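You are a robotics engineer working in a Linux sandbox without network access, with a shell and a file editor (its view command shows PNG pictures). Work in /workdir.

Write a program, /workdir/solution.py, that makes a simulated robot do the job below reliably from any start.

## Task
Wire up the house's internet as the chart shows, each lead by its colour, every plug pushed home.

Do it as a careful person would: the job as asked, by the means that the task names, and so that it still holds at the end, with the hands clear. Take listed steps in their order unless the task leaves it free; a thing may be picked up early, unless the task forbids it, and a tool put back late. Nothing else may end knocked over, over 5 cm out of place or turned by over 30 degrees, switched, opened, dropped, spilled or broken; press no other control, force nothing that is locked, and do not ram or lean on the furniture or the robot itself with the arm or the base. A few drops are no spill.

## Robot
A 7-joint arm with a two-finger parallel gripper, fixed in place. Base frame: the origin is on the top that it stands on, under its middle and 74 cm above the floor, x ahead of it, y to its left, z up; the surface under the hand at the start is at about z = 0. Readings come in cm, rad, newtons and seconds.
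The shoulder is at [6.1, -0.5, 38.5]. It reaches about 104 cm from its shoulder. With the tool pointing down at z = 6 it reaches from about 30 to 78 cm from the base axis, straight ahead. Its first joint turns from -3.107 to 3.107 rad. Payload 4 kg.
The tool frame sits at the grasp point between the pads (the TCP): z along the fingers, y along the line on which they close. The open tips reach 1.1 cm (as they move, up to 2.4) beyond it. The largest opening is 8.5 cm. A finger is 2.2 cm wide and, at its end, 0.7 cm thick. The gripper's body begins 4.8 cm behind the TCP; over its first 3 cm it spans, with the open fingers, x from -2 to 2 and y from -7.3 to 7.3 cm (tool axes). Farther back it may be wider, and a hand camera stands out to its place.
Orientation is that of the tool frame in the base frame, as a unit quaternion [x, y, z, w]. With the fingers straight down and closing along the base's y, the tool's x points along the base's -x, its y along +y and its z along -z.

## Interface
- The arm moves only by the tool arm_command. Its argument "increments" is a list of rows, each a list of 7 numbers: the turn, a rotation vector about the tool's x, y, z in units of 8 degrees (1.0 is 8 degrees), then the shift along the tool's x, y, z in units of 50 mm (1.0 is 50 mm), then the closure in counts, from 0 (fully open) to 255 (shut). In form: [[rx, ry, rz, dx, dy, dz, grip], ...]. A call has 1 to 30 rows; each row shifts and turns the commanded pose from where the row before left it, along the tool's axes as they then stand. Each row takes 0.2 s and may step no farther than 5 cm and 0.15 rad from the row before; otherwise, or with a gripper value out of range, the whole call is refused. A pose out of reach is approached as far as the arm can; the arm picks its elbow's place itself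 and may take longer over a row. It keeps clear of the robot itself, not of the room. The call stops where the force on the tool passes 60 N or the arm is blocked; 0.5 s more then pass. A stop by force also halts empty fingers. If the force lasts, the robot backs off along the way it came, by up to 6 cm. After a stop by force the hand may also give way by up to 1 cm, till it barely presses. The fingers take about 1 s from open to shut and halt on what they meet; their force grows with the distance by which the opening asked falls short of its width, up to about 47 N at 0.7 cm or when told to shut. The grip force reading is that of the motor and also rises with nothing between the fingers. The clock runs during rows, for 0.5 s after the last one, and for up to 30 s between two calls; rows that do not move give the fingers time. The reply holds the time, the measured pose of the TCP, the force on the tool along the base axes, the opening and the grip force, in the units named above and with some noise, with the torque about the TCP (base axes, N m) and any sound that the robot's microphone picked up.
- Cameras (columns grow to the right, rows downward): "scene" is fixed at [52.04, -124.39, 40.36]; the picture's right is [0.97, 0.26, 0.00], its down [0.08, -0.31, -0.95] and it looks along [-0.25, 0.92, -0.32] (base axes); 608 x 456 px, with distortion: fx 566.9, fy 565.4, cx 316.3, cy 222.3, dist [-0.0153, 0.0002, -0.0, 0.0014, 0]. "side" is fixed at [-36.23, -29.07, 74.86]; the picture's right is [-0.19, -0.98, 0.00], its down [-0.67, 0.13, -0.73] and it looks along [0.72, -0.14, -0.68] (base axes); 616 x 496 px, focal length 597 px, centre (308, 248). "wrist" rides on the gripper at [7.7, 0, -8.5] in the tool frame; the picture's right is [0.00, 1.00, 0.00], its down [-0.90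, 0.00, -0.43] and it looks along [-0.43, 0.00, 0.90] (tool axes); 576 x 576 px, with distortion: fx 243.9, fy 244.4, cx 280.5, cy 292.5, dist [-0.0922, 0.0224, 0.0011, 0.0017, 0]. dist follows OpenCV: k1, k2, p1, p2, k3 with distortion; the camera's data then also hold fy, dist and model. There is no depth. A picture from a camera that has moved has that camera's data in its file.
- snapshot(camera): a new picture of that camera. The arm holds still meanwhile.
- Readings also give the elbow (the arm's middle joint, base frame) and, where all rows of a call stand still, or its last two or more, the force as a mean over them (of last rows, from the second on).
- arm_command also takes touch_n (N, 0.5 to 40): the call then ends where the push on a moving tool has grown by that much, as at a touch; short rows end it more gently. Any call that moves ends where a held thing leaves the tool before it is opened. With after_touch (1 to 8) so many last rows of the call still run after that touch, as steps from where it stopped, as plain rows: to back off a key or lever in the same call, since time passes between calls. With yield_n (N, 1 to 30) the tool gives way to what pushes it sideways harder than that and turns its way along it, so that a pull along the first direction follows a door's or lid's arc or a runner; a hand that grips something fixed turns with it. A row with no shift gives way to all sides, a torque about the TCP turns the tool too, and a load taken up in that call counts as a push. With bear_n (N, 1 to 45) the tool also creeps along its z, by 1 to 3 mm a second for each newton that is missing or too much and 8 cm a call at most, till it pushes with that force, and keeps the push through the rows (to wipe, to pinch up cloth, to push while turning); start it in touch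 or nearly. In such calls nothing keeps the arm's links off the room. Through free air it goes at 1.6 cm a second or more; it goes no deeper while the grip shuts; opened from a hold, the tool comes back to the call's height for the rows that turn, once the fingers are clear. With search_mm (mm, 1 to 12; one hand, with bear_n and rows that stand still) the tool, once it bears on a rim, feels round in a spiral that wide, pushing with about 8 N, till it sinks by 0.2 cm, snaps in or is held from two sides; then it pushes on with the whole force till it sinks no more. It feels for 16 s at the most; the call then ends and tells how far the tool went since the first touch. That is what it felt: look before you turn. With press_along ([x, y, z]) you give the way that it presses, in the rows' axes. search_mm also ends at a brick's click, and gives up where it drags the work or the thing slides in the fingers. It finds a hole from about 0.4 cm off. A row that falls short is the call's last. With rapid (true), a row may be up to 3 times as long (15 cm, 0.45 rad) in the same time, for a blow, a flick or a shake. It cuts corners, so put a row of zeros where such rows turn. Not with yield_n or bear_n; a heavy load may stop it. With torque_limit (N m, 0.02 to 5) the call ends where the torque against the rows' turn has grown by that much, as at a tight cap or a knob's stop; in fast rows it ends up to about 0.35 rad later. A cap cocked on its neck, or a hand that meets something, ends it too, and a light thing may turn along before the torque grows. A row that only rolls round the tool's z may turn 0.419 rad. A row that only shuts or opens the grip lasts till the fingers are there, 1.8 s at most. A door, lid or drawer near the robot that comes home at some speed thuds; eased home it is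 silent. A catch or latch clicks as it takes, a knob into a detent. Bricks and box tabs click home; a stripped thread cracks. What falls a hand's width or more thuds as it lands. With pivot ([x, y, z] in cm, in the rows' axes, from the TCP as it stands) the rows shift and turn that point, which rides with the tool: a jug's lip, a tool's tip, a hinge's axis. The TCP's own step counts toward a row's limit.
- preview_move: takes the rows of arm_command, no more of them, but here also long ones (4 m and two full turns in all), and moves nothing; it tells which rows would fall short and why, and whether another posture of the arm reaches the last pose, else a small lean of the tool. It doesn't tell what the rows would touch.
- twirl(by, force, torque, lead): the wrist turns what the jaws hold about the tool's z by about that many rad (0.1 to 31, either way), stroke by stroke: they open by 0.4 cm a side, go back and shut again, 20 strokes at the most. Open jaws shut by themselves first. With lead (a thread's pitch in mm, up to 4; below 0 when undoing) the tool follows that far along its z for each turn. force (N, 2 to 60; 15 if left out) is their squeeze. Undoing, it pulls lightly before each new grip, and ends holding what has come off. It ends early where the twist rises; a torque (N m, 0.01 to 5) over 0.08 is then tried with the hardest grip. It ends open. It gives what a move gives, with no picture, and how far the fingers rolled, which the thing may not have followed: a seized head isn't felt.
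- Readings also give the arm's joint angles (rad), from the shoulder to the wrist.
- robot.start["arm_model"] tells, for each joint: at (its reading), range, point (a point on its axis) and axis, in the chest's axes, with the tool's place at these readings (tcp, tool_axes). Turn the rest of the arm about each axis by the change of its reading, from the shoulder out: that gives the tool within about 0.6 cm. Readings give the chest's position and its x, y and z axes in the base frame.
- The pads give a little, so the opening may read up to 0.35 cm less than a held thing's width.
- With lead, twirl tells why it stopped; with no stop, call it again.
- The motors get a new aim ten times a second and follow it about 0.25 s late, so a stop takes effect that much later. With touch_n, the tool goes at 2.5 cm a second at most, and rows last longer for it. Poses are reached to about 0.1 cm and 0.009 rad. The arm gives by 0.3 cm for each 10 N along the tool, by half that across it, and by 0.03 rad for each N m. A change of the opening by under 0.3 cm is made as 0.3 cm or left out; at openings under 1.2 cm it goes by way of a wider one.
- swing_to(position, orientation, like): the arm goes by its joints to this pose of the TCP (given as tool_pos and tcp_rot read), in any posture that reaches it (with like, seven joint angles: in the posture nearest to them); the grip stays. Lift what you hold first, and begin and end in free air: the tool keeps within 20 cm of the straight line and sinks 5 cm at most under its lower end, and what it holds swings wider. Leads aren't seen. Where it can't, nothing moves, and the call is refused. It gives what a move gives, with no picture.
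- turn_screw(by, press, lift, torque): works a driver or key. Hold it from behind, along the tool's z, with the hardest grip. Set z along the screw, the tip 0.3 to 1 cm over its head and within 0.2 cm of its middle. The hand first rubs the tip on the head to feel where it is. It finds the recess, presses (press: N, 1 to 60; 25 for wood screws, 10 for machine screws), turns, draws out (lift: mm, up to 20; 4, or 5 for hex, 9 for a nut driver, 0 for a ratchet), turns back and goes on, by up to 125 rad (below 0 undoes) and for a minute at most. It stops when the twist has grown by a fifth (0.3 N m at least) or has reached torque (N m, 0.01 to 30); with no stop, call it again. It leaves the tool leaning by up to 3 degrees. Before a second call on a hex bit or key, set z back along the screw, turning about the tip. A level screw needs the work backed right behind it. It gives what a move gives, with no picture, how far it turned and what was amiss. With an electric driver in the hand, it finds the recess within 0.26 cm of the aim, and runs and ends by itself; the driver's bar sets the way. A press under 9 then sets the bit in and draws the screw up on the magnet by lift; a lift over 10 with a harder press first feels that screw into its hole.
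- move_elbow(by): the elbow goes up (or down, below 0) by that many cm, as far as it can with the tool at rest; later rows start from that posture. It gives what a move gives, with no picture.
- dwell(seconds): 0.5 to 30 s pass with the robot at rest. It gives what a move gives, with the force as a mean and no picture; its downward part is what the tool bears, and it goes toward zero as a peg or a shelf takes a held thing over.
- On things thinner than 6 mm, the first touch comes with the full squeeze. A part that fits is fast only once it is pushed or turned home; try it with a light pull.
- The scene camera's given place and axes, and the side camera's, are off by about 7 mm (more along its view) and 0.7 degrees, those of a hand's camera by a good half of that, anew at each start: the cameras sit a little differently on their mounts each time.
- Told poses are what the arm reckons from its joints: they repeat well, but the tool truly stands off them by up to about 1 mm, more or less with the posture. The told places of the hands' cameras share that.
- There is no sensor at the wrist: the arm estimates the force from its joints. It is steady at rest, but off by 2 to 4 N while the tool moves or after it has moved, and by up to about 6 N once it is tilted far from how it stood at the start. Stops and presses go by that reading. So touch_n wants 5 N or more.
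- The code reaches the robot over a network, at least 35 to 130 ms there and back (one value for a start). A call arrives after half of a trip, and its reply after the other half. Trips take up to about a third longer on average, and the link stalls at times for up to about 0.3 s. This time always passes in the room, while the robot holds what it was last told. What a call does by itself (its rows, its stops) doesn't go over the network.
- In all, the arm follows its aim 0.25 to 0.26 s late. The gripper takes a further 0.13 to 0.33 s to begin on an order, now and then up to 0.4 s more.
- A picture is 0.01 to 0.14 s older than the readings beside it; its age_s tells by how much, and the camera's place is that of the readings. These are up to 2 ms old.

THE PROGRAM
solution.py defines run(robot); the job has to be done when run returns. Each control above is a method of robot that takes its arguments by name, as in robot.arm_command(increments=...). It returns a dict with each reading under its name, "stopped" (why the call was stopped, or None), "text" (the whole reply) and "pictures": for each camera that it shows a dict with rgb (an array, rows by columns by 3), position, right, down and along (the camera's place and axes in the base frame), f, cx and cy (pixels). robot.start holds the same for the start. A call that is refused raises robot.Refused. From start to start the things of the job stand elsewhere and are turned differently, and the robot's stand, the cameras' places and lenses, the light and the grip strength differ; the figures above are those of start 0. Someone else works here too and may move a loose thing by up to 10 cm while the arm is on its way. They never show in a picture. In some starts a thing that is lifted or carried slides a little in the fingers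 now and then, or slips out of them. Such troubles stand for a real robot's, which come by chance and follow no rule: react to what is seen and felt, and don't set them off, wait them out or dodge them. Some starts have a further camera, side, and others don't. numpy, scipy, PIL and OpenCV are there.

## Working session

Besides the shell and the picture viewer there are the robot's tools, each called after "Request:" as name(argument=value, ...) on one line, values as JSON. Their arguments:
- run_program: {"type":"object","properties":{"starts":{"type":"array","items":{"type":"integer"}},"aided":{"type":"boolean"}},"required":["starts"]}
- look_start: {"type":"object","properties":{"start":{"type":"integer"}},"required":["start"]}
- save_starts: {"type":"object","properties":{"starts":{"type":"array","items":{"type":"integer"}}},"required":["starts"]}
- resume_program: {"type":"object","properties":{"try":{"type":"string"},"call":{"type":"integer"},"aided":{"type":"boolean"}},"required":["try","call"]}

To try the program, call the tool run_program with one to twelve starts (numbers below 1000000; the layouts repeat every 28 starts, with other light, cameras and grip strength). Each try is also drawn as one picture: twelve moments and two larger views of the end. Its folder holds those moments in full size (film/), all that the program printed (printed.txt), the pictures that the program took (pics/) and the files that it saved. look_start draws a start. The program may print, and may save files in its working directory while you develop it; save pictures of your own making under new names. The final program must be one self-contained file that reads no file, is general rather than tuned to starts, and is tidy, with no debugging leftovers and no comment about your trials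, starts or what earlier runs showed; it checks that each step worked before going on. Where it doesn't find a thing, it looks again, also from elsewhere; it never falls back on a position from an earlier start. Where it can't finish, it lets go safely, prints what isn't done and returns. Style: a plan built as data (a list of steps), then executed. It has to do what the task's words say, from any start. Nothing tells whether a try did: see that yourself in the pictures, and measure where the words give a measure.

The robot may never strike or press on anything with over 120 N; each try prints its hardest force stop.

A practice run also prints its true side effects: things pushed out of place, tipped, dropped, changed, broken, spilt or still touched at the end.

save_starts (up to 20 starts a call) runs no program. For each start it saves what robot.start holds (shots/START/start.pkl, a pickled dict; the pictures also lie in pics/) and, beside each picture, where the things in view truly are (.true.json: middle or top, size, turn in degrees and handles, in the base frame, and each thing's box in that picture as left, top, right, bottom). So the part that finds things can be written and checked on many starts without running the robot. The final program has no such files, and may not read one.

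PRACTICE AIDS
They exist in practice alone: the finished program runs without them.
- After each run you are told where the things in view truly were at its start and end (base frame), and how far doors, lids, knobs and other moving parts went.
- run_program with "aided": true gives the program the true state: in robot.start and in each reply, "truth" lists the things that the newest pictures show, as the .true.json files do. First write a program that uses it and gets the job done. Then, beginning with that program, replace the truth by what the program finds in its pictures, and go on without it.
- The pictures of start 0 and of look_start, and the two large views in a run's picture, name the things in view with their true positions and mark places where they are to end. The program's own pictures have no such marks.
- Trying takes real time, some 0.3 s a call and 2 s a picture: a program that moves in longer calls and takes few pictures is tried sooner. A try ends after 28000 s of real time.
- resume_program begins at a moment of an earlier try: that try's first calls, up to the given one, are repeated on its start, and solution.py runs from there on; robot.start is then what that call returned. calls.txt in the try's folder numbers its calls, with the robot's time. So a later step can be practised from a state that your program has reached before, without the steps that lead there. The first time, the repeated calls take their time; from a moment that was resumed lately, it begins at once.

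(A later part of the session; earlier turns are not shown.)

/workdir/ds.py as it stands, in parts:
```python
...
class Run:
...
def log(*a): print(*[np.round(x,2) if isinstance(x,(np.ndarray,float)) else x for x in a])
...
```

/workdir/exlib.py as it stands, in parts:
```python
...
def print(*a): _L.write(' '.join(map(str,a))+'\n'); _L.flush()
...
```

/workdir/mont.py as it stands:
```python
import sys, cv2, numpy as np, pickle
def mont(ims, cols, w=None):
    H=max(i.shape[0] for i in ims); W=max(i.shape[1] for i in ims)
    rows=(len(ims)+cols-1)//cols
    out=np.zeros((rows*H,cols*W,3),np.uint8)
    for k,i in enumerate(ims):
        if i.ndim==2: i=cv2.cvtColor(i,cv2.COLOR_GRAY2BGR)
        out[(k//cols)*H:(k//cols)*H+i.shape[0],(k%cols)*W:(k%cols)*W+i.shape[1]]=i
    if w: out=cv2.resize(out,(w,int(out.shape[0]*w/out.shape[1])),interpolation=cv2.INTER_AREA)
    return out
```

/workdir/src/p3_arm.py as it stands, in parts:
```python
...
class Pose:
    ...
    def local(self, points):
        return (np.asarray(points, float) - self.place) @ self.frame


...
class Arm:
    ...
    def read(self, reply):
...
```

```bash
cd /workdir; ls runs | tail -14; cat lg.sh; cat sumy.py; cat ds.py; cat tops.py; python sumy.py 014
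```

```text
013_start0
013_start12
014_start0
014_start1
014_start12
014_start13
014_start15
014_start2
014_start20
014_start23
014_start25
014_start3
014_start7
014_start9
# usage: lg.sh run [from-regex] [n lines]
grep -v -e elbow -e ' -> ' -e 'move\] out' -e 'heard: snap$' -e 'inspect.* 0\.[01].* ok' -e 'inspect.* -0\..* ok' runs/$1/log.txt | python -c "
import sys,re
t=sys.stdin.read()
t=re.sub(r'\n  spotted (\d+) (.*)',lambda m:' ov'+m.group(1)+' '+re.sub(r'[\[\] ]|\.0\b','',m.group(2)),t)
t=re.sub(r'\n  for \(.*, .(\w+).\)',r' ->\1',t); t=re.sub(r'\n  (plug|cover|grip|took|spot|tug|held|felt|push|no snap|phantom|moved)',r' | \1',t)
t=re.sub(r'(?<=\d)\.0\b','',t).replace(', ',',').replace('out of reach,approached as far as the arm can','OOR').replace('(1 is at the shoulder)','').replace(' way 0 ',' ').replace('the ','').replace(' arm_]',']')
L=t.split('\n'); a=next((i for i,l in enumerate(L) if re.search(sys.argv[1],l)),0)
print('\n'.join(l[:330] for l in L[a:a+int(sys.argv[2])]))" "${2:-.}" "${3:-200}"
# usage: sumy.py NNN  -> one line per start
import sys,glob,re,collections
for d in sorted(glob.glob('runs/%s_*'%sys.argv[1]),key=lambda d:int(d.split('start')[1])):
    try: L=open(d+'/log.txt').read().split('\n')
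    except Exception as e: print(d,e); continue
    att=collections.Counter(l.split()[0] for l in L if re.match(r'(grey|blue|red|green|yellow) t',l))
    tr=collections.Counter(re.sub(r'[\[:].*','',l[10:]).strip()[4:34] for l in L if 'TROUBLE' in l)
    end=[l for l in L if l.startswith(('END','FATAL'))]
    print(d[5:], ' '.join(e[:60] for e in end), ' '.join('%s%d'%(k[:4],v) for k,v in att.items()), dict(tr))
import pickle,glob,os,sys,json,time
from mont import mont
exec(''.join(open(f).read() for f in sorted(glob.glob('src/p[0-9]*.py'))))
class Run:
    def __init__(s,d):
        s.d=d=sorted(glob.glob('runs/'+d))[-1] if not d.startswith('runs') else d
        s.rec=pickle.load(open(d+'/rec.pkl','rb')); s.notes=s.rec['notes']; s.snaps=s.rec['snaps']
        s.files=[f for f in sorted(glob.glob(d+'/pics/*.png'),key=lambda f:int(os.path.basename(f).split('_')[0])) if not os.path.basename(f).startswith('000')]
        st=[n for n in s.notes if n['kind']=='site']
        s.mount=np.zeros(6)
        if st:
            s.mount=st[0]['mount']; s.site=Site({k:Front(BOXES[k],*v) for k,v in st[0]['fronts'].items()})
    def view(s,i):
        p=dict(s.snaps[i]['pic']); p['rgb']=cv2.imread(s.files[i])[:,:,::-1].copy(); return View(p).remount(s.mount)
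    def of(s,kind): return [n for n in s.notes if n['kind']==kind]
def crop(v,c,r=45,z=2,img=None):
    x,y=np.round(v.project(c)).astype(int); im=v.rgb[:,:,::-1] if img is None else img
    im=cv2.copyMakeBorder(np.ascontiguousarray(im),300,300,300,300,0)
    return cv2.resize(im[y+300-r:y+300+r,x+300-r:x+300+r],None,fx=z,fy=z,interpolation=cv2.INTER_CUBIC)
def label(im,t): cv2.putText(im,str(t),(3,14),0,.5,(255,0,255),1); return im
def _sight(r,i):
    s=r.snaps[i]; hand=Pose(np.array(s['tool'][0],float),Rotation.from_quat(s['tool'][1]).as_matrix())
    return Sight(r.view(i),hand,s['width'],r.site)
Run.sight=_sight
PAL={'yellow':(0,220,240),'green':(0,200,0),'red':(0,0,255),'blue':(255,80,0),'grey':(200,200,200)}
def painted(s):
    im=sum(s.colour[c][...,None]*np.array(PAL[c]) for c in COLOURS)+s.fingers[...,None]*np.array([60,0,60])+s.devices[...,None]*np.array([0,40,40])
    return np.clip(im,0,255).astype(np.uint8)
def outline(im,v,plug,col=(255,0,255),z=1,o=(0,0)):
    for sh in (BODY_SHAPE,BOOT_SHAPE,NOSE_SHAPE):
        p=((v.project(plug.points(sh))-o+.5)*z-.5); cv2.polylines(im,[cv2.convexHull((p*16).astype(np.int32))],True,col,1,cv2.LINE_AA,4)
    return im
def cropfit(v,plug,r=42,z=2,img=None):
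    o=np.round(v.project(plug.place))-r
    return outline(crop(v,plug.place,r,z,img),v,plug,z=z,o=o)
def ypr(p): return np.round(Rotation.from_matrix(p.frame).as_euler('ZYX',degrees=True),1)
def log(*a): print(*[np.round(x,2) if isinstance(x,(np.ndarray,float)) else x for x in a])
def note(*a,**k): pass
def trace(*a,**k): pass
# usage: tops.py "[(run,[snap idx of first overview,...])]" : stitched top views at the start of attempts
from ds import *
import re
def top(r,idx,z=0.6,cell=0.2):
    al,inw=np.arange(-36,52,cell),np.arange(7,-33,-cell)
    g=r.site.pose.points(plane_grid(z*UP,heading(0),heading(90),al,inw)); best=np.full(g.shape[:2],1e9); out=np.zeros(g.shape,np.uint8)
    for i in idx:
        v=r.view(i); d=np.linalg.norm(g-v.place,axis=2); ok=v.sample(np.ones(v.rgb.shape[:2],np.float32),g)>.99
        m=ok&(d<best); out[m]=v.sample(v.rgb,g)[m]; best[m]=d[m]
    out=np.clip(out*(200/np.percentile(out,85)),0,255).astype(np.uint8)
    return np.ascontiguousarray(out[:,:,::-1])
def attempts(r):
    t=open(r.d+'/log.txt').read()
    return [(m.group(1),int(m.group(2))) for m in re.finditer(r'^(\w+) t \d+ snap (\d+)',t,re.M)]
if __name__=='__main__':
    ims=[]
    for d,ks in eval(sys.argv[1]):
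        r=Run(d); A=attempts(r)+[('end',len(r.snaps)-1)]
        for k in ks:
            c,i=A[k]; idx=[i,i+1] if c!='end' else [i]
            if k==0: idx=[i-3,i-2,i-1]
            ims.append(label(top(r,[j for j in idx if j<len(r.snaps)],cell=float(sys.argv[3]) if len(sys.argv)>3 else .2),'%s #%d %s'%(d[9:],k,c)))
    cv2.imwrite('tmp/a.png',mont(ims,int(sys.argv[2]) if len(sys.argv)>2 else 3))
014_start0 END seated 10 t 822.4 snaps 126 grey2 blue2 red4 gree3 yell3 {'plug does not go in': 2}
014_start1 END seated 8 t 2257.0 snaps 451 grey2 blue17 red23 gree4 yell6 {'plug is not where it was seen': 5, 'oose plug is to be seen': 10, 'e is no free place for the plu': 9, 'fingers met something on their': 1, 'arm was stopped on its way': 2, 'fingers closed on nothing': 2, 'fingers closed on more than th': 1, 'plug has been moved': 1}
014_start2 FATAL Traceback (most recent call last): END seated 7 t 535.6 snaps 83 grey2 blue4 red3 gree2 {'arm was stopped on its way': 1}
014_start3 END seated 8 t 1346.7 snaps 243 grey2 blue2 red11 gree3 yell16 {'fingers closed on nothing': 3, "plug lies out of the hand's re": 5, 'arm was stopped on its way': 3, 'e is no free place for the plu': 9, 'plug has been moved': 1, 'plug is not where it was seen': 1}
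014_start7 FATAL Traceback (most recent call last): END seated 7 t 657.7 snaps 90 grey4 blue2 red3 gree3 {'plug does not go in': 1, 'arm does not reach the place': 2}
014_start9 FATAL Traceback (most recent call last): END seated 3 t 596.6 snaps 116 grey2 blue8 {'arm was stopped on its way': 1, 'plug is not where it was seen': 4}
014_start12 FATAL Traceback (most recent call last): END seated 7 t 649.7 snaps 87 grey2 blue2 red5 gree3 {'arm was stopped on its way': 1}
014_start13 END seated 10 t 901.3 snaps 126 grey2 blue3 red2 gree3 yell3 {'arm was stopped on its way': 1, 'fingers closed on nothing': 1}
014_start15 FATAL Traceback (most recent call last): END seated 1 t 157.1 snaps 27 grey3 {'arm does not reach the place': 1}
014_start20 END seated 10 t 1064.1 snaps 151 grey2 blue4 red3 gree2 yell4 {'arm was stopped on its way': 1, 'e is no free place for the plu': 1, 'fingers met something on their': 1}
014_start23 FATAL Traceback (most recent call last): END seated 8 t 706.5 snaps 104 grey2 blue3 red2 gree4 yell4 {'fingers closed on nothing': 2, 'plug is not where it was seen': 1}
014_start25 END seated 10 t 694.0 snaps 110 grey2 blue3 red2 gree4 yell2 {'arm was stopped on its way': 1, 'fingers closed on more than th': 1}
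```

```bash
cd /workdir; python tops.py "[('014_start25',[0,2,4,5,7,9,11,-1]),('014_start0',[0,2,4,8,11,-1])]" 3 0.2
```

```text
(no output)
```

View /workdir/tmp/a.png

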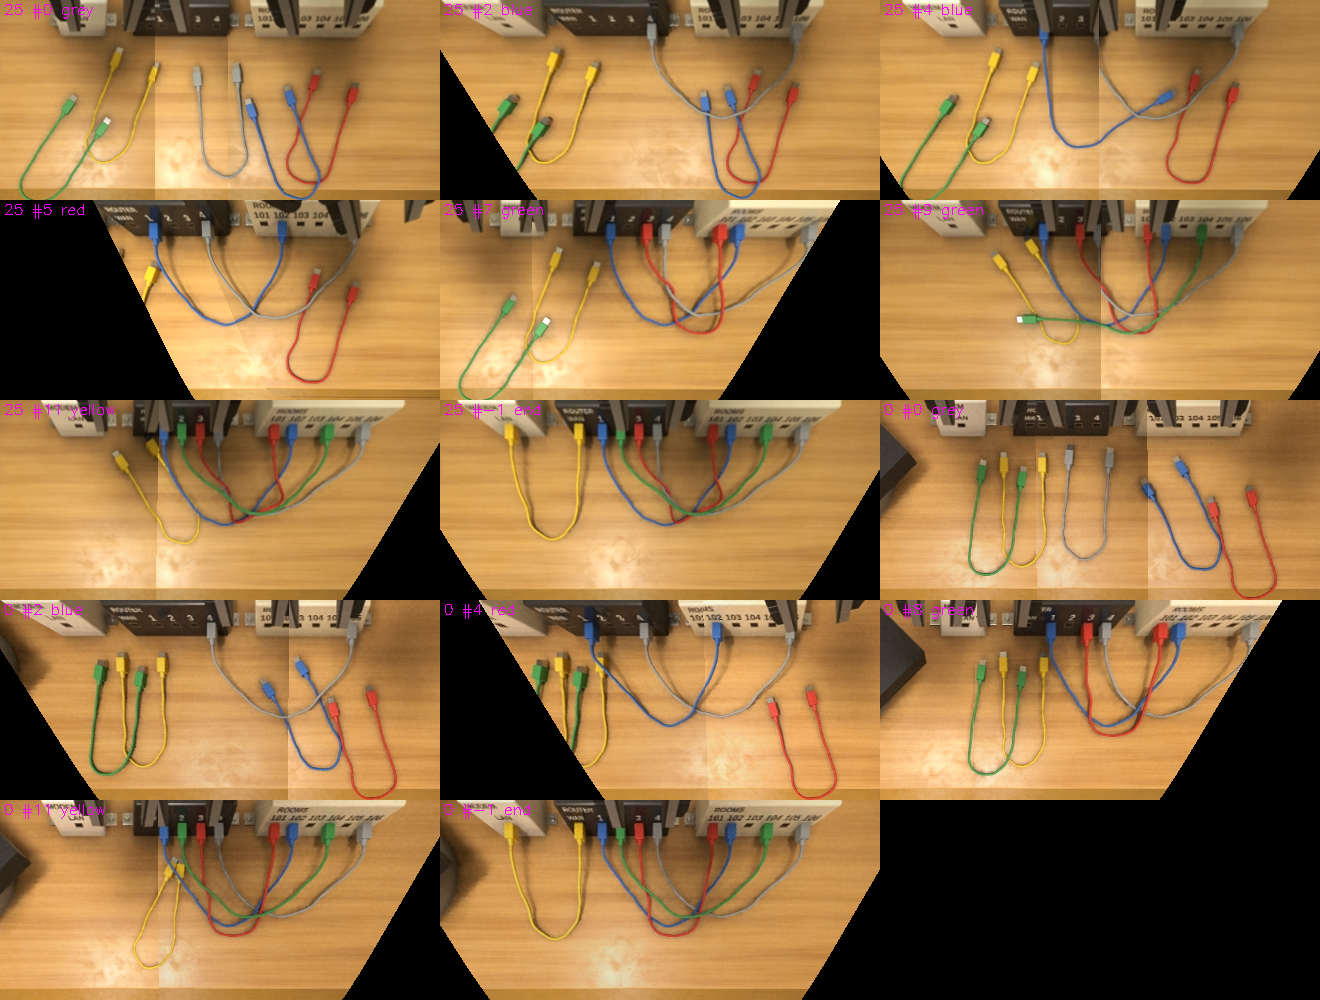

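```bash
cd /workdir; ./lg.sh 014_start3 '^red' 60 | cut -c1-260
```

```text
red t 246 snap 40 call 179 ov2 (0.95,40,-6),(0.87,32,-4),(0.54,39,-11) ->3 | plug [31.9,-4.68,0.64] [-11,0,2] q 0.93 ok | cover 2.71 | grip 25 boot serves cost 3.13 way 0.36 slide [-1.4  1.4] 
    [203] stopped in row 1: held thing left tool | took 0
  TROUBLE fingers closed on nothing [30.6,-7.3,3.1]
red t 274 snap 46 call 207 ov2 (0.96,40,-6),(0.83,32,-4),(0.55,39,-11) ->3 | plug [32.5,-4.41,0.69] [-12,0,-0] q 0.91 ok | cover 6.33 | grip 23 boot serves cost 3.81 way 0.49 slide [-3.4  0.9] 
    [228] stopped in row 1: held thing left tool | took 0
  TROUBLE fingers closed on nothing [31.3,-7.1,3.2]
red t 298 snap 52 call 232 ov4 (0.96,40,-6),(0.73,33,-4),(0.55,39,-11) ->101 | plug [39.67,-6.11,0.73] [-11,1,-1] q 0.92 TRUE d=[0.15,-0.01,-0.04] yaw+1 tilt90
  TROUBLE plug lies out of hand's reach [37,-4.9,11.9]
red t 320 snap 59 call 257 ov4 (0.95,40,-6),(0.74,33,-4),(0.56,39,-11) ->101 | plug [39.75,-6.05,0.62] [-11,0,-2] q 0.92 ok
  TROUBLE plug lies out of hand's reach [37,-5.1,11.9]
red t 342 snap 66 call 282 ov4 (0.95,40,-6),(0.73,33,-4),(0.55,39,-11) ->3 | plug [33.56,-4.2,0.66] [-17,1,-3] q 0.88 ok | cover 10.41 | grip 24 boot serves cost 6.1 way 0.97 slide [-3.4  0.9]  | took 0
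  TROUBLE fingers closed on nothing [32.1,-6.6,3.1]
red t 373 snap 74 call 313 ov2 (0.96,40,-6),(0.71,35,-5),(0.56,39,-11) ->3 | plug [35.02,-4.08,0.63] [-17,0,-2] q 0.65 ok | cover 2.53 | grip 24 boot serves cost 8.16 way 1.16 slide [-6.8 -1.8] 
    [336] stopped in row 3: touch
  TROUBLE arm was stopped on its way: stopped in row 3: force on tool changed by as much as was asked; c [31.8,-6.4,3.2] | spot [32.01,-13.5] -25
    [339] stopped in row 10: touch
    [340] stopped in row 10: touch
red t 412 snap 80 call 343
    [345] stopped in row 6: arm was blocked
  TROUBLE arm was stopped on its way: stopped in row 6: arm was blocked; commanded pose is now measured  [25.7,-12.3,15.5]
red t 419 snap 80 call 349 ov2 (0.95,37,-10),(0.92,33,-10),(0.56,36,-15) ->101 | plug [37.05,-9.93,0.73] [-13,1,-2] q 0.92 ok
  TROUBLE plug lies out of hand's reach [34.2,-9,11.9]
green t 435 snap 85 call 368 ov2 (0.91,-25,-8),(0.89,-18,-6),(0.51,-24,-13) ->104 | plug [-17.88,-5.55,0.64] [19,-1,-3] q 0.9 ok | grip 20 boot serves cost 1.16   | push ended 0.37 18.59
    [408] tool went since first touch: [0.69,0.55,-0.29] | heard: snap | stopped in row 3: it sank and bears again,or is held from two sides | felt [-0,1.23,0.03]
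green t 509 snap 92 call 411 ov2 (0.94,-1,-10),(0.51,14,-20) ->2 | plug [-0.65,-10.13,0.76] [56,5,-3] q 0.92 ok | cover 0.1 | grip 29 nose SHIFT cost 2.25 way 0.04 slide [-1.9  0.5]  | spot [6.42,-10.5] 25
green t 552 snap 98 call 440 ov2 (0.92,6,-11),(0.51,27,-17) ->2 | plug [5.88,-11.1,0.8] [37,6,-3] q 0.91 ok | grip 0 body serves cost 0  
yellow t 598 snap 105 call 476 ov2 (0.95,15,-18),(0.9,10,-32),(0.55,5,-30) ->LAN | plug [10.46,-32.34,-0.43] [-116,11,6] q 0.67 ok | grip [-4.9,-0] cable SHIFT cost 2.18   | tug [-5.79,12.75,0] to [2.62,-21.69,0.7]
yellow t 636 snap 110 call 501 ov2 (0.84,4,-20),(0.82,8,-19),(0.56,0,-18) ->LAN | plug [4.79,-19.91,0.63] [-116,0,4] q 0.77 ok | cover 0.05 | grip 45 body SHIFT cost 1.74  
  TROUBLE there is no free place for plug [3.2,-19.1,3.1]
yellow t 668 snap 116 call 530 ov2 (0.84,4,-20),(0.82,8,-19),(0.56,0,-18) ->WAN | plug [8.44,-19.34,0.68] [-137,-1,1] q 0.87 ok | cover 0.06 | grip 48 nose SHIFT cost 2.16 way 0.02   | moved? 0.81 [-0.67,-0.05,0]
  TROUBLE plug has been moved [10.1,-21.2,8.4]
yellow t 691 snap 122 call 556 ov2 (0.85,4,-20),(0.84,8,-19),(0.56,0,-18) ->WAN | plug [8.44,-19.34,0.64] [-137,-1,2] q 0.87 ok | cover 0.04 | grip 60 boot SHIFT cost 2.22  
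  TROUBLE there is no free place for plug [5.9,-18,2.8]
yellow t 719 snap 128 call 583 ov2 (0.83,8,-19),(0.77,4,-22),(0.56,-0,-19) ->LAN | plug [4.18,-21.86,0.57] [-127,2,5] q 0.88 ok | grip 46 body SHIFT cost 1.85  
  TROUBLE there is no free place for plug [3.8,-21.6,3.1]
yellow t 750 snap 134 call 613 ov2 (0.84,8,-19),(0.79,4,-22),(0.55,-0,-19) ->LAN | plug [3.98,-21.88,0.69] [-128,-2,3] q 0.88 ok | grip 49 boot SHIFT cost 2.05  
  TROUBLE there is no free place for plug [1.8,-20.2,2.6]
yellow t 778 snap 140 call 640 ov2 (0.82,8,-19),(0.77,4,-22),(0.55,-1,-19) ->WAN | plug [8.56,-19.29,0.62] [-137,-1,2] q 0.88 ok | cover 0.06 | grip 58 nose SHIFT cost 2.76 way 0.06   | took 1.6
  TROUBLE there is no free place for plug [9.7,-20.5,2.8]
yellow t 806 snap 146 call 667 ov2 (0.83,8,-19),(0.78,4,-22),(0.55,-0,-19) ->WAN | plug [8.47,-19.23,0.68] [-138,-2,3] q 0.89 ok | cover 0.11 | grip 55 body SHIFT cost 2.99 way 0.1 slide [-1.4 -1.4] 
  TROUBLE there is no free place for plug [5.3,-18.6,3.2]
  inspect grey 4 0.5 TRUE d=[-0.46,-0.16,-0.05] yaw+5 tilt89
red t 880 snap 161 call 735 ov2 (0.96,37,-10),(0.92,33,-10),(0.55,36,-15) ->3 | plug [32.74,-10.2,0.62] [-27,0,-1] q 0.91 ok | grip 23 boot serves cost 1.36   | held [0.3,-0,-0.16] 0 TRUE d=[-0.06,0.09,0.24] yaw+0 tilt90
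    [769] stopped in row 3: arm was blocked | push ended 0.99 2.61
    [771] tool went since first touch: [0.3,-0.45,-0.68] | felt [0.52,0.89,-0.63]
    [776] stopped in row 3: arm was blocked | push ended 1.13 1.7 | no snap,gap 0.54
red t 960 snap 169 call 780 ov2 (0.71,29,-11),(0.52,8,-19) ->101 | plug [29.25,-10.7,0.7] [-57,1,5] q 0.69 ok | cover 0.73 | grip [-13.5,-0.5] cable SHIFT cost 2.66 way 0.03   | tug [-11.42,-8.1,0] to [17.84,-18.8,0.7]
red t 995 snap 174 call 805 ov2 (0.95,21,-18),(0.58,3,-11) ->101 | plug [20.67,-17.79,0.74] [-71,2,4] q 0.93 ok | grip 3 body serves cost 0.14  
yellow t 1041 snap 181 call 841 ov5 (0.8,6,-20),(0.63,58,-39),(0.6,58,-32) ->WAN | plug [51.43,-34.96,5.72] [-77,10,6] q 0.74 TRUE d=[-37.51,23.39,-14.45] yaw-64 tilt90 | cover 0.12
  TROUBLE plug lies out of hand's reach [27.1,-13.7,22.3]
yellow t 1062 snap 186 call 860 ov3 (0.82,6,-20),(0.75,-7,-32),(0.63,41,-37) ->WAN | plug [6.3,-20.6,0.71] [-121,-5,5] q 0.73 ok | cover 0.64 | grip 49 boot SHIFT cost 1.98 slide [-1.9  0.5] 
  TROUBLE there is no free place for plug [1.9,-18.6,2.6]
yellow t 1099 snap 193 call 893 ov4 (0.91,4,-20),(0.76,57,-38),(0.62,59,-32) ->LAN | plug [4.53,-20.22,0.6] [-119,1,5] q 0.8 ok | grip 45 body SHIFT cost 1.6  
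  TROUBLE there is no free place for plug [2.9,-19.4,3.1]
yellow t 1134 snap 201 call 926 ov4 (0.89,4,-20),(0.71,57,-38),(0.71,58,-32) ->LAN | plug [4.49,-20.28,0.66] [-119,-0,4] q 0.8 ok | grip 46 body SHIFT cost 1.9 way 0.01  
  TROUBLE there is no free place for plug [4.2,-20,3]
yellow t 1172 snap 209 call 962 ov4 (0.9,4,-20),(0.72,57,-38),(0.61,59,-32) ->WAN | plug [55.52,-37.93,2.5] [-91,6,-33] q 0.64 TRUE d=[-47.38,18.5,3.71] yaw-49 tilt90
  TROUBLE plug lies out of hand's reach [21.4,-13.6,24.9]
yellow t 1190 snap 213 call 978 ov3 (0.9,4,-20),(0.72,-7,-32),(0.65,58,-32) ->LAN | phantom 0.37
  TROUBLE plug is not where it was seen [-10.8,-31.4,9.1]
```

```bash
cd /workdir; python tops.py "[('014_start3',[0,4,5,6,7,8,9,10,11,12,13,14,15,16,17])]" 3 0.2
```

```text
(no output)
```

View /workdir/tmp/a.png

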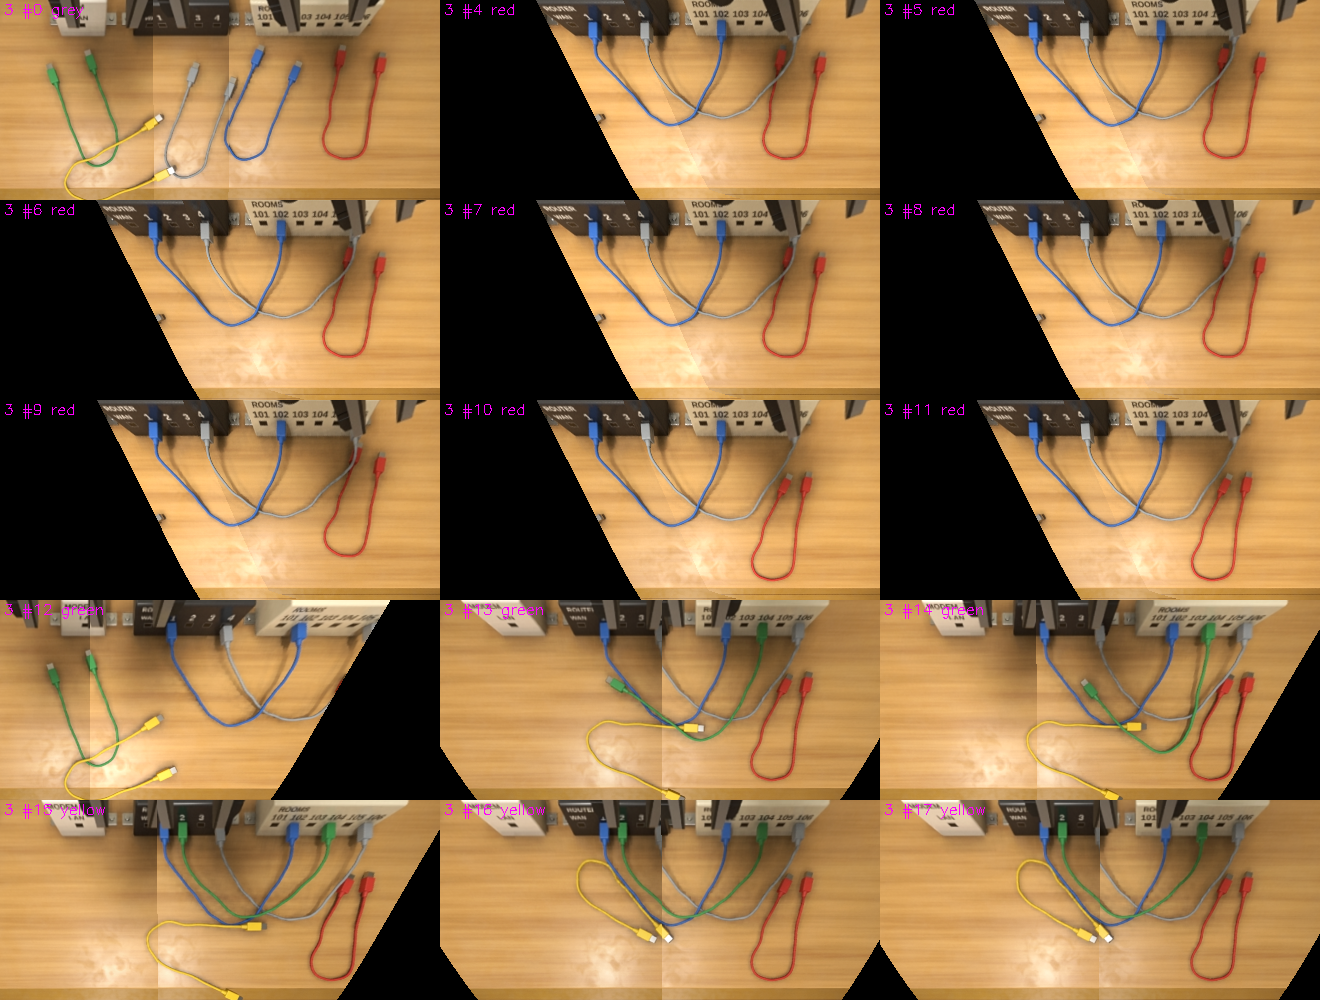

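```bash
cd /workdir; cat > t_p.py <<'E'
from ds import *
import re
for d in sys.argv[1:]:
    r=Run(d); L=open(r.d+'/log.txt').read()
    calls={c[0]:c for c in r.rec['calls']}
    for m in re.finditer(r'\[(\d+) arm_\] stopped in row \d+: the arm was blocked',L):
        n=int(m.group(1)); print(d,n)
        for k in range(n-4,n+2):
            if k in calls:
                c=calls[k]; print('  ',k,round(c[2],1),r.site.pose.local(c[3]).round(2),(np.array(c[5])@r.site.pose.frame).round(1),c[6],np.round(c[7],2),'B' if c[9] else '')
E
python t_p.py 014_start2 014_start12 014_start13 014_start3 | cut -c1-150
```

```text
014_start2 366
   362 510.9 [25.89 -4.14  5.78] [  0.1 -12.7   2.9] 0.87 [-0.61  1.21  0.19  1.05  0.17  0.51 -1.89] 
   363 512.1 [25.89 -4.11  5.79] [  2.  -18.2   2.3] 0.87 [-0.6   1.21  0.2   1.05  0.17  0.52 -1.9 ] 
   364 513.4 [25.86 -4.1   5.81] [  2.  -22.3   2.4] 0.87 [-0.59  1.22  0.22  1.04  0.17  0.52 -1.91] 
   365 514.6 [25.87 -4.06  5.82] [  1.8 -27.4   2.5] 0.87 [-0.58  1.22  0.23  1.03  0.17  0.54 -1.92] 
   366 516.3 [25.89 -4.02  5.79] [ 0.4 -3.   3.1] 0.87 [-0.57  1.23  0.24  1.03  0.16  0.55 -1.93] B
014_start12 72
   68 95.0 [33.69 -2.43  5.6 ] [ -0.3 -23.3  -4.4] 1.6 [-0.23  1.27 -0.05  0.78 -0.11  1.11 -1.33] 
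   69 96.3 [33.69 -2.37  5.63] [ -0.9 -29.   -4.1] 1.6 [-0.22  1.27 -0.04  0.79 -0.1   1.11 -1.34] 
   70 97.5 [33.65 -2.18  5.64] [  0.3 -32.4  -6.3] 1.6 [-0.22  1.27 -0.04  0.79 -0.1   1.1  -1.35] 
   71 98.7 [33.69 -2.09  5.65] [  2.2 -34.8  -5.8] 1.6 [-0.21  1.26 -0.04  0.8  -0.09  1.1  -1.35] 
   72 100.5 [33.7  -2.04  5.65] [-2.  -4.7 -1.6] 1.6 [-0.2   1.26 -0.03  0.8  -0.1   1.09 -1.35] B
   73 101.5 [33.71 -2.06  5.63] [-0.7  1.3 -1.9] 1.6 [-0.21  1.26 -0.03  0.8  -0.1   1.1  -1.34] 
014_start12 192
   188 276.7 [20.48 -2.5   5.53] [ -2.4 -26.1  -3.3] 1.6 [-0.4   1.03 -0.24  1.46  0.1   0.7  -1.4 ] 
   189 277.9 [20.48 -2.42  5.55] [ -3.3 -32.4  -3.4] 1.6 [-0.39  1.03 -0.24  1.46  0.1   0.7  -1.41] 
   190 279.2 [20.47 -2.39  5.57] [ -2.1 -38.5  -4.2] 1.6 [-0.38  1.03 -0.23  1.46  0.1   0.7  -1.42] 
   191 280.4 [20.45 -2.38  5.6 ] [ -3.6 -45.2  -4.4] 1.6 [-0.37  1.02 -0.22  1.47  0.1   0.69 -1.43] 
   192 282.1 [20.45 -2.33  5.6 ] [-1.8 -4.5 -1.4] 1.6 [-0.36  1.02 -0.21  1.48  0.09  0.68 -1.42] B
   193 283.1 [20.47 -2.35  5.58] [-0.5  1.5 -0.7] 1.6 [-0.37  1.02 -0.22  1.47  0.09  0.69 -1.41] 
014_start12 202
   198 304.8 [20.42 -2.1   5.6 ] [ -0.8 -29.   -3.8] 1.6 [-0.25  0.99 -0.1   1.5   0.09  0.64 -1.48] 
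   199 306.0 [20.41 -2.07  5.6 ] [ -1.4 -34.7  -4.1] 1.6 [-0.24  0.99 -0.09  1.51  0.09  0.64 -1.49] 
   200 307.2 [20.44 -2.04  5.59] [ -1.  -41.7  -4.7] 1.6 [-0.22  0.99 -0.08  1.51  0.09  0.63 -1.51] 
   201 308.4 [20.4  -1.96  5.59] [ -2.1 -47.9  -4.8] 1.6 [-0.21  0.99 -0.06  1.52  0.09  0.63 -1.52] 
   202 310.1 [20.41 -1.85  5.62] [-1.5 -2.1 -1.5] 1.6 [-0.19  0.99 -0.04  1.52  0.09  0.62 -1.52] B
014_start13 66
   62 84.7 [33.74 -2.36  5.57] [ -0.6 -14.7  -1.6] 1.6 [-0.11  1.25  0.09  0.84 -0.27  1.08 -1.31] 
   63 85.9 [33.73 -2.33  5.58] [ -0.8 -20.4  -1.4] 1.6 [-0.1   1.25  0.1   0.85 -0.27  1.08 -1.32] 
   64 87.1 [33.73 -2.31  5.61] [ -1.4 -27.   -1.3] 1.6 [-0.1   1.25  0.1   0.85 -0.27  1.08 -1.33] 
   65 88.2 [33.71 -2.27  5.62] [ -1.4 -32.6  -1.4] 1.6 [-0.09  1.24  0.11  0.85 -0.26  1.08 -1.34] 
   66 89.9 [33.71 -2.23  5.64] [-0.1 -2.4 -2. ] 1.6 [-0.08  1.24  0.12  0.85 -0.26  1.08 -1.35] B
   67 90.8 [33.72 -2.24  5.62] [ 0.3  2.6 -1.5] 1.6 [-0.09  1.25  0.12  0.84 -0.26  1.09 -1.34] 
014_start13 75
   71 106.6 [33.72 -2.07  5.64] [  0.7 -18.4  -0.3] 1.6 [-0.03  1.23  0.16  0.88 -0.24  1.05 -1.38] 
   72 107.8 [33.7  -2.02  5.64] [ -0.1 -24.8   0. ] 1.6 [-0.03  1.23  0.17  0.88 -0.24  1.04 -1.4 ] 
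   73 109.0 [33.7  -1.99  5.64] [  0.9 -30.   -1.6] 1.6 [-0.02  1.23  0.17  0.88 -0.23  1.04 -1.4 ] 
   74 110.1 [33.71 -1.96  5.66] [ -0.5 -33.6  -1.1] 1.6 [-0.01  1.23  0.18  0.88 -0.23  1.04 -1.41] 
   75 111.8 [33.69 -1.89  5.67] [ 0.1 -1.2  0.4] 1.6 [ 0.    1.23  0.19  0.88 -0.22  1.04 -1.42] B
014_start13 334
   330 471.8 [27.11 -2.51  5.47] [  0.9 -22.1  -0.9] 1.6 [ 0.08  1.14  0.48  1.23 -0.72  0.98 -0.98] 
   331 472.9 [27.09 -2.41  5.48] [  1.7 -27.6  -0.8] 1.6 [ 0.08  1.14  0.48  1.23 -0.72  0.97 -1.  ] 
   332 474.1 [27.09 -2.38  5.5 ] [  2.5 -33.6  -1.5] 1.6 [ 0.09  1.14  0.48  1.23 -0.71  0.97 -1.01] 
   333 475.3 [27.08 -2.36  5.51] [  3.  -39.6  -2.9] 1.6 [ 0.09  1.14  0.49  1.24 -0.71  0.96 -1.01] 
   334 476.9 [27.08 -2.3   5.52] [ 0.6 -2.6  1.3] 1.6 [ 0.1   1.13  0.49  1.24 -0.71  0.96 -1.02] B
   335 477.9 [27.09 -2.32  5.5 ] [1.4 2.5 1. ] 1.6 [ 0.09  1.13  0.48  1.24 -0.71  0.96 -1.01] 
014_start13 343
   339 498.2 [27.09 -2.13  5.53] [ -0.1 -21.   -1.3] 1.6 [ 0.16  1.13  0.52  1.26 -0.65  0.92 -1.09] 
   340 499.4 [27.09 -2.1   5.52] [  0.2 -26.3  -1.6] 1.6 [ 0.17  1.13  0.53  1.26 -0.65  0.92 -1.1 ] 
   341 500.6 [27.09 -2.07  5.52] [ -1.1 -31.6  -1.2] 1.6 [ 0.18  1.13  0.53  1.26 -0.65  0.92 -1.11] 
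   342 501.7 [27.07 -2.05  5.52] [ -1.1 -37.8  -1.3] 1.6 [ 0.19  1.13  0.54  1.26 -0.64  0.91 -1.12] 
   343 503.4 [27.06 -2.    5.52] [-0.7 -2.1 -0.1] 1.6 [ 0.2   1.13  0.55  1.26 -0.64  0.91 -1.13] B
014_start3 94
   90 120.1 [ 7.05 -2.45  5.56] [  1.9 -24.2  -0.7] 1.6 [-0.85  1.07  0.33  1.34 -0.57  0.87 -0.96] 
   91 121.3 [ 7.05 -2.43  5.58] [  3.1 -31.   -1.6] 1.6 [-0.84  1.07  0.33  1.34 -0.57  0.87 -0.97] 
   92 122.4 [ 7.04 -2.38  5.61] [  2.2 -36.3  -2.1] 1.6 [-0.83  1.07  0.34  1.35 -0.57  0.86 -0.98] 
   93 123.6 [ 7.04 -2.37  5.61] [  3.  -42.8  -2.4] 1.6 [-0.83  1.07  0.34  1.35 -0.57  0.86 -0.98] 
   94 125.3 [ 7.04 -2.31  5.62] [ 2.6 -4.1 -0.3] 1.6 [-0.82  1.07  0.35  1.36 -0.57  0.84 -0.98] B
   95 126.0 [ 7.04 -2.33  5.6 ] [2.5 1.6 1.2] 1.6 [-0.82  1.07  0.34  1.35 -0.57  0.85 -0.98] 
014_start3 103
   99 146.1 [ 7.02 -2.09  5.62] [  1.9 -21.9  -2.2] 1.6 [-0.74  1.06  0.4   1.38 -0.55  0.81 -1.05] 
   100 147.3 [ 7.01 -2.06  5.62] [  2.1 -28.   -2.7] 1.6 [-0.73  1.06  0.41  1.38 -0.54  0.81 -1.06] 
   101 148.4 [ 7.   -2.02  5.62] [  2.1 -34.5  -3. ] 1.6 [-0.72  1.06  0.42  1.39 -0.54  0.8  -1.07] 
   102 149.6 [ 7.   -2.01  5.62] [  2.4 -40.3  -3.5] 1.6 [-0.71  1.06  0.43  1.39 -0.54  0.8  -1.08] 
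   103 151.2 [ 6.99 -1.97  5.61] [ 0.6 -2.2  0.1] 1.6 [-0.7   1.06  0.43  1.39 -0.54  0.79 -1.09] B
014_start3 345
   341 409.3 [ 30.25 -13.9    5.16] [2.  0.4 3.8] 0.77 [-0.85  1.44  0.68  0.57 -0.73  0.86 -1.56] 
   342 410.4 [ 30.33 -13.79   5.08] [2.5 1.1 4. ] 1.6 [-0.85  1.44  0.68  0.56 -0.73  0.86 -1.56] 
   343 412.4 [ 29.42 -13.15  10.8 ] [ 0.8  3.7 -3.7] 1.6 [-0.82  1.32  0.68  0.67 -0.71  0.89 -1.53] 
   345 414.7 [ 25.73 -12.28  15.48] [ 0.4  3.8 -1.4] 1.6 [-0.98  1.12  0.38  0.93 -0.76  0.84 -0.82] B
   346 415.5 [ 25.77 -12.32  15.55] [-0.2  3.6 -2.1] 1.6 [-0.98  1.12  0.38  0.93 -0.76  0.84 -0.82] 
014_start3 769
   765 925.9 [ 2.92 -4.72  5.73] [ -0.1 -16.4  -0.2] 0.88 [-1.18  0.92 -0.21  1.91 -1.15 -0.09 -0.13] 
   766 927.1 [ 2.92 -4.69  5.74] [ -0.6 -22.2   0.8] 0.88 [-1.18  0.92 -0.22  1.92 -1.15 -0.11 -0.14] 
   767 928.3 [ 2.91 -4.64  5.73] [ -0.6 -27.8  -1.7] 0.88 [-1.17  0.92 -0.22  1.92 -1.16 -0.12 -0.14] 
   768 929.4 [ 2.94 -4.62  5.73] [ -1.5 -31.3  -3.2] 0.88 [-1.17  0.92 -0.24  1.92 -1.15 -0.16 -0.16] 
   769 931.1 [ 2.97 -4.56  5.67] [ 0.5 -2.6  0.5] 0.88 [-1.18  0.93 -0.27  1.92 -1.18 -0.21 -0.13] B
   770 931.9 [ 2.97 -4.57  5.65] [ 0.9  2.9 -0.8] 0.88 [-1.18  0.93 -0.27  1.92 -1.18 -0.19 -0.12] 
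014_start3 776
   772 950.4 [ 3.46 -4.64  4.99] [ -0.6 -14.2   7.2] 0.8 [-0.81  0.93  0.25  1.86 -1.33  0.16 -0.18] 
   773 951.5 [ 3.45 -4.6   5.  ] [ -1.1 -20.9   7. ] 0.8 [-0.79  0.94  0.26  1.87 -1.33  0.15 -0.19] 
   774 952.7 [ 3.42 -4.58  5.01] [ -0.4 -26.9   6.3] 0.8 [-0.78  0.94  0.26  1.87 -1.33  0.14 -0.2 ] 
   775 953.9 [ 3.39 -4.54  5.04] [  0.3 -32.3   5.4] 0.8 [-0.76  0.94  0.27  1.87 -1.33  0.13 -0.22] 
   776 955.5 [ 3.32 -4.42  5.08] [-1.6 -1.7  1.1] 0.8 [-0.74  0.94  0.28  1.88 -1.33  0.11 -0.23] B
```

```bash
cd /workdir; for s in 12 13 2; do echo == $s; grep -n -B3 -A7 'was blocked' runs/014_start$s/log.txt | grep -v -e elbow -e ' -> ' -e spotted -e '  for ' -e '  plug ' | cut -c1-140 | head -48; done; grep inspect runs/014_start13/log.txt
```

```text
== 12
10-    [50 move] out of reach, approached as far as the arm can: row 1
12:    [72 arm_] stopped in row 3: the arm was blocked
13-  push ended 1.27 4.7
14-    [74 arm_] the tool went since the first touch: [0.02, 0.13, -0.01] | stopped in row 3: it sank and bears again, or is held from two s
15-  felt [-0.07, 1.4, 0.07]
16:    [81 arm_] heard: snap | stopped in row 3: the arm was blocked
17-grey t 127 snap 20 call 84
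21-    [99 move] out of reach, approached as far as the arm can: row 1
--
49-  grip 0 body serves cost 0.0 way 0.0  
50:    [192 arm_] stopped in row 3: the arm was blocked
51-  push ended 1.04 4.5
52-    [194 arm_] the tool went since the first touch: [0.02, 0.16, -0.01] | stopped in row 3: it sank and bears again, or is held from two 
53-  felt [-0.11, 1.22, 0.07]
54:    [202 arm_] stopped in row 3: the arm was blocked
55-  push ended 1.52 2.1
56-  no snap, gap 0.3
57-red t 314 snap 42 call 206
61-  cover 0.7
== 13
10-    [48 move] out of reach, approached as far as the arm can: row 1
12:    [66 arm_] stopped in row 3: the arm was blocked
13-  push ended 1.09 2.4
14-    [68 arm_] the tool went since the first touch: [0.04, 0.14, 0.0] | stopped in row 3: it sank and bears again, or is held from two sid
15-  felt [0.01, 1.22, 0.12]
16:    [75 arm_] stopped in row 3: the arm was blocked
17-  push ended 1.43 1.2
18-  no snap, gap 0.22
19-grey t 116 snap 20 call 79
23-    [94 move] out of reach, approached as far as the arm can: row 1
--
96-  grip 0 body serves cost 0.0 way 0.0  
97:    [334 arm_] stopped in row 3: the arm was blocked
98-  push ended 1.03 2.6
99-    [336 arm_] the tool went since the first touch: [0.04, 0.15, 0.0] | stopped in row 3: it sank and bears again, or is held from two si
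100-  felt [-0.02, 1.17, 0.08]
101:    [343 arm_] stopped in row 3: the arm was blocked
102-  push ended 1.33 2.1
103-  no snap, gap 0.26
104-green t 508 snap 69 call 347
106-    [353 move] out of reach, approached as far as the arm can: row 1
== 2
76-  push ended 0.11 19.3
77-    [360 arm_] the tool went since the first touch: [0.41, 0.81, 0.02] | stopped in row 3: it sank and bears again, or is held from two s
78-  felt [-0.38, 1.0, 0.15]
79:    [366 arm_] stopped in row 3: the arm was blocked
80-  push ended 1.15 3.04
81-  no snap, gap -0.1
82-green t 521 snap 78 call 370
86-    [385 move] out of reach, approached as far as the arm can: row 1
  inspect yellow LAN -0.02 ok
  inspect yellow WAN -0.06 ok
  inspect blue 1 -0.06 ok
  inspect green 2 -0.1 ok
  inspect red 3 -0.1 ok
  inspect grey 4 -0.02 ok
  inspect red 101 -0.02 ok
  inspect blue 102 -0.02 ok
  inspect green 104 0.42 TRUE d=[-0.47, 0.09, 0.08] yaw-3 tilt88
  inspect grey 106 0.3 TRUE d=[-0.26, 0.09, -0.02] yaw-3 tilt90
  inspect yellow LAN -0.02 ok
  inspect yellow WAN -0.06 ok
  inspect blue 1 -0.02 ok
  inspect green 2 -0.02 ok
  inspect red 3 -0.1 ok
  inspect grey 4 -0.02 ok
  inspect red 101 0.02 ok
  inspect blue 102 0.02 ok
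  inspect green 104 -0.02 ok
  inspect grey 106 -0.06 ok
```

```bash
cd /workdir; python - <<'E'
from ds import *
import re
r=Run('014_start13')
L=open(r.d+'/log.txt').read().split('\n'); i=[k for k,l in enumerate(L) if 'inspect green 104 0.42' in l][0]
print('\n'.join(l[:150] for l in L[i:i+8]))
T=[t for t in r.rec['trace'] if t[1].startswith('push')]
for t in T[-14:]: print(t)
E
python - <<'E'
# peak force before snap per push, all runs
import glob,pickle,re,ast
for d in sorted(glob.glob('/workdir/runs/014_*'),key=lambda d:int(d.split('start')[1])):
    T=[t for t in pickle.load(open(d+'/rec.pkl','rb'))['trace'] if t[1].startswith('push')]
    out={}
    for s,l in T:
        a=re.findall(r'\[.*?\]',l); f=ast.literal_eval(a[1]); out.setdefault(s,[]).append(-f[1])
    print(d[-7:],[round(max(v)) for v in out.values()])
E
```

```text
  inspect green 104 0.42 TRUE d=[-0.47, 0.09, 0.08] yaw-3 tilt88
  elbow -9.81 [-0.43, 1.1, -0.55, 1.18, -2.76, -0.99, 1.5]
    [571 move] out of reach, approached as far as the arm can: row 1
     -> -6.37 [-0.34, 1.06, -0.34, 1.18, -2.98, -0.96, 1.64]
    [582 arm_] heard: snap
  inspect grey 106 0.3 TRUE d=[-0.26, 0.09, -0.02] yaw-3 tilt90
  elbow -8.91 [-0.36, 1.26, -0.67, 0.81, -2.64, -1.22, 1.5]
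    [587 move] out of reach, approached as far as the arm can: row 1
(103, 'push [-0.18, 0.82, 0.25] [-2.57, -15.91, -0.5] 1.6')
(103, 'push [-0.18, 0.85, 0.26] [-2.84, -28.61, -1.2] 1.6')
(103, 'push [-0.15, 0.88, 0.28] [-3.32, -40.31, -2.2] 1.6')
(103, 'push [-0.18, 0.99, 0.26] [-3.09, -51.41, -3.9] 1.6')
(103, 'push [-0.12, 2.07, 0.24] [-1.41, -42.1, -3.9] 1.6')
(114, 'push [-0.01, 0.86, 0.03] [-0.79, -6.4, 0.8] 1.6')
(114, 'push [0.0, 0.9, 0.07] [-1.27, -11.9, 1.0] 1.6')
(114, 'push [-0.01, 0.92, 0.09] [-2.46, -17.81, 2.9] 1.6')
(114, 'push [-0.02, 0.95, 0.11] [-2.95, -24.01, 2.7] 1.6')
(114, 'push [0.01, 1.39, 0.07] [-3.44, -28.21, 2.2] 1.6')
(115, 'push [-0.01, 0.98, 0.02] [-2.29, -6.0, 1.3] 1.6')
(115, 'push [-0.02, 1.01, 0.05] [-2.68, -11.41, 1.1] 1.6')
(115, 'push [-0.03, 1.05, 0.07] [-2.77, -16.41, 0.4] 1.6')
(115, 'push [-0.04, 1.33, 0.07] [-3.56, -19.71, 0.5] 1.6')
_start0 [13, 21, 28, 16, 21, 11, 28, 16, 14, 21, 22, 20]
_start1 [18, 20, 15, 9, 12, 31, 14, 20]
_start2 [13, 26, 30, 18, 20, 13, 27]
_start3 [20, 43, 25, 32, 19, 21, 22, 32, 18, 24]
_start7 [34, 24, 22, 16, 24, 28, 36, 23]
_start9 [25, 13, 19]
start12 [36, 26, 18, 48, 18, 44, 14]
start13 [34, 16, 19, 20, 17, 19, 40, 25, 25, 51, 28, 20]
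start15 [18]
start20 [27, 18, 16, 10, 14, 41, 35, 36, 19, 31, 44, 14, 33]
start23 [15, 21, 23, 12, 26, 15, 13, 23]
start25 [16, 13, 21, 13, 27, 20, 12, 20, 20, 14]
```

```bash
cd /workdir; for d in runs/014_*; do awk -v d=${d#runs/014_} '/^  grip/{g=$2" "$3} /^  for/{s=$3} /^  held/{print d, s, g, $0; p=1; next} /push ended/{if(!p) print d,s,g,"(no held)"; print "      ",$0} /^  felt|no snap/{print "      ",$0} /^[a-z]+ t /{p=0}' $d/log.txt; done | tr -d "')" | python -c "
import sys,re
t=sys.stdin.read(); print(re.sub(r'\n {6,}',' | ',t).replace(', ',',').replace('push ended','end').replace('  ',' '))"
```

```text
start0 3 16 boot (no held | end 0.07 21.28 | felt [-0.33,0.6,-0.17]
start0 3 16 boot (no held | end 2.39 -1.91 | no snap,gap None
start0 3 25 boot  held [0.3,-0.0,-0.26] 2 TRUE d=[-0.19,0.03,0.32] yaw+2 tilt91
start0 LAN 19 boot (no held | end 0.22 21.28 | felt [0.08,-0.15,-0.09] | no snap,gap 1.18
start12 106 0 body (no held | end 1.27 4.7 | felt [-0.07,1.4,0.07]
start12 4 0 body  held [-0.01,0.0,0.12] 3 TRUE d=[0.08,0.02,-0.16] yaw+0 tilt90
start12 102 0 body (no held | end 1.04 4.5 | felt [-0.11,1.22,0.07]
start12 102 0 body (no held | end 1.52 2.1 | no snap,gap 0.3
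start13 106 0 body (no held | end 1.09 2.4 | felt [0.01,1.22,0.12]
start13 106 0 body (no held | end 1.43 1.2 | no snap,gap 0.22
start13 104 0 body (no held | end 1.03 2.6 | felt [-0.02,1.17,0.08]
start13 104 0 body (no held | end 1.33 2.1 | no snap,gap 0.26
start13 LAN 6 body  held [-0.02,-0.0,-0.49] 9 TRUE d=[-0.13,-0.06,0.45] yaw+0 tilt90 | end 0.11 25.21 | felt [0.03,1.19,-0.15]
start13 WAN 0 body (no held | end 0.01 21.41 | felt [-0.16,0.81,0.24]
start2 102 2 body  held [0.0,-0.0,0.06] 2 TRUE d=[-0.2,0.04,0.01] yaw+0 tilt91
start2 101 4 body  held [0.0,-0.0,0.06] 3 TRUE d=[0.16,-0.03,-0.15] yaw+0 tilt93
start2 104 24 boot  held [0.0,-0.0,0.08] 5 ok | end 0.11 19.3 | felt [-0.38,1.0,0.15] | end 1.15 3.04 | no snap,gap -0.1
start20 1 8 body  held [0.0,0.0,0.14] 0 TRUE d=[0.17,-0.01,-0.11] yaw+0 tilt93
start20 101 1 body  held [-0.0,0.0,-0.22] 0 TRUE d=[-0.12,0.05,0.22] yaw-1 tilt90 | end 1.69 3.1 | felt [-0.13,1.74,0.11] | end 1.88 1.9 | no snap,gap 0.54
start20 104 2 body (no held | end 0.9 2.9 | felt [-0.13,1.16,0.08]
start20 104 2 body (no held | end 1.38 -0.2 | no snap,gap 0.3
start20 2 3 body (no held | end 0.33 19.2 | felt [0.11,1.09,0.28]
start20 2 3 body (no held | end 2.36 35.0 | no snap,gap 0.42
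start20 LAN 6 body  held [-0.0,-0.0,-0.76] 0 TRUE d=[-0.04,0.0,0.76] yaw+0 tilt90 | end 0.05 22.5 | felt [0.04,0.87,-0.41] | end 1.21 -0.2
start23 102 3 body  held [0.0,0.0,0.04] 3 TRUE d=[0.18,0.07,-0.07] yaw-0 tilt92
start25 106 23 boot  held [-0.0,0.0,0.08] 0 TRUE d=[-0.03,0.06,-0.17] yaw+0 tilt90
start25 4 0 body  held [-0.01,0.0,0.15] 3 TRUE d=[0.02,0.06,-0.18] yaw-0 tilt92
start25 102 0 body  held [-0.0,-0.0,0.16] 2 ok
start25 3 20 boot  held [0.0,0.0,0.18] 3 ok
start25 104 18 boot  held [-0.0,0.0,0.06] 2 TRUE d=[0.02,0.16,-0.1] yaw-1 tilt90
start3 4 0 body (no held | end 0.99 4.09 | felt [-0.06,1.17,0.1]
start3 4 0 body (no held | end 1.33 2.19 | no snap,gap 0.02
start3 104 20 boot (no held | end 0.37 18.59 | felt [-0.0,1.23,0.03]
start3 3 23 boot  held [0.3,-0.0,-0.16] 0 TRUE d=[-0.06,0.09,0.24] yaw+0 tilt90 | end 0.99 2.61 | felt [0.52,0.89,-0.63] | end 1.13 1.7 | no snap,gap 0.54
start7 106 18 boot (no held | end 0.1 18.88 | felt [-0.5,0.65,0.23]
start7 106 18 boot (no held | end 0.81 3.54 | no snap,gap None
```

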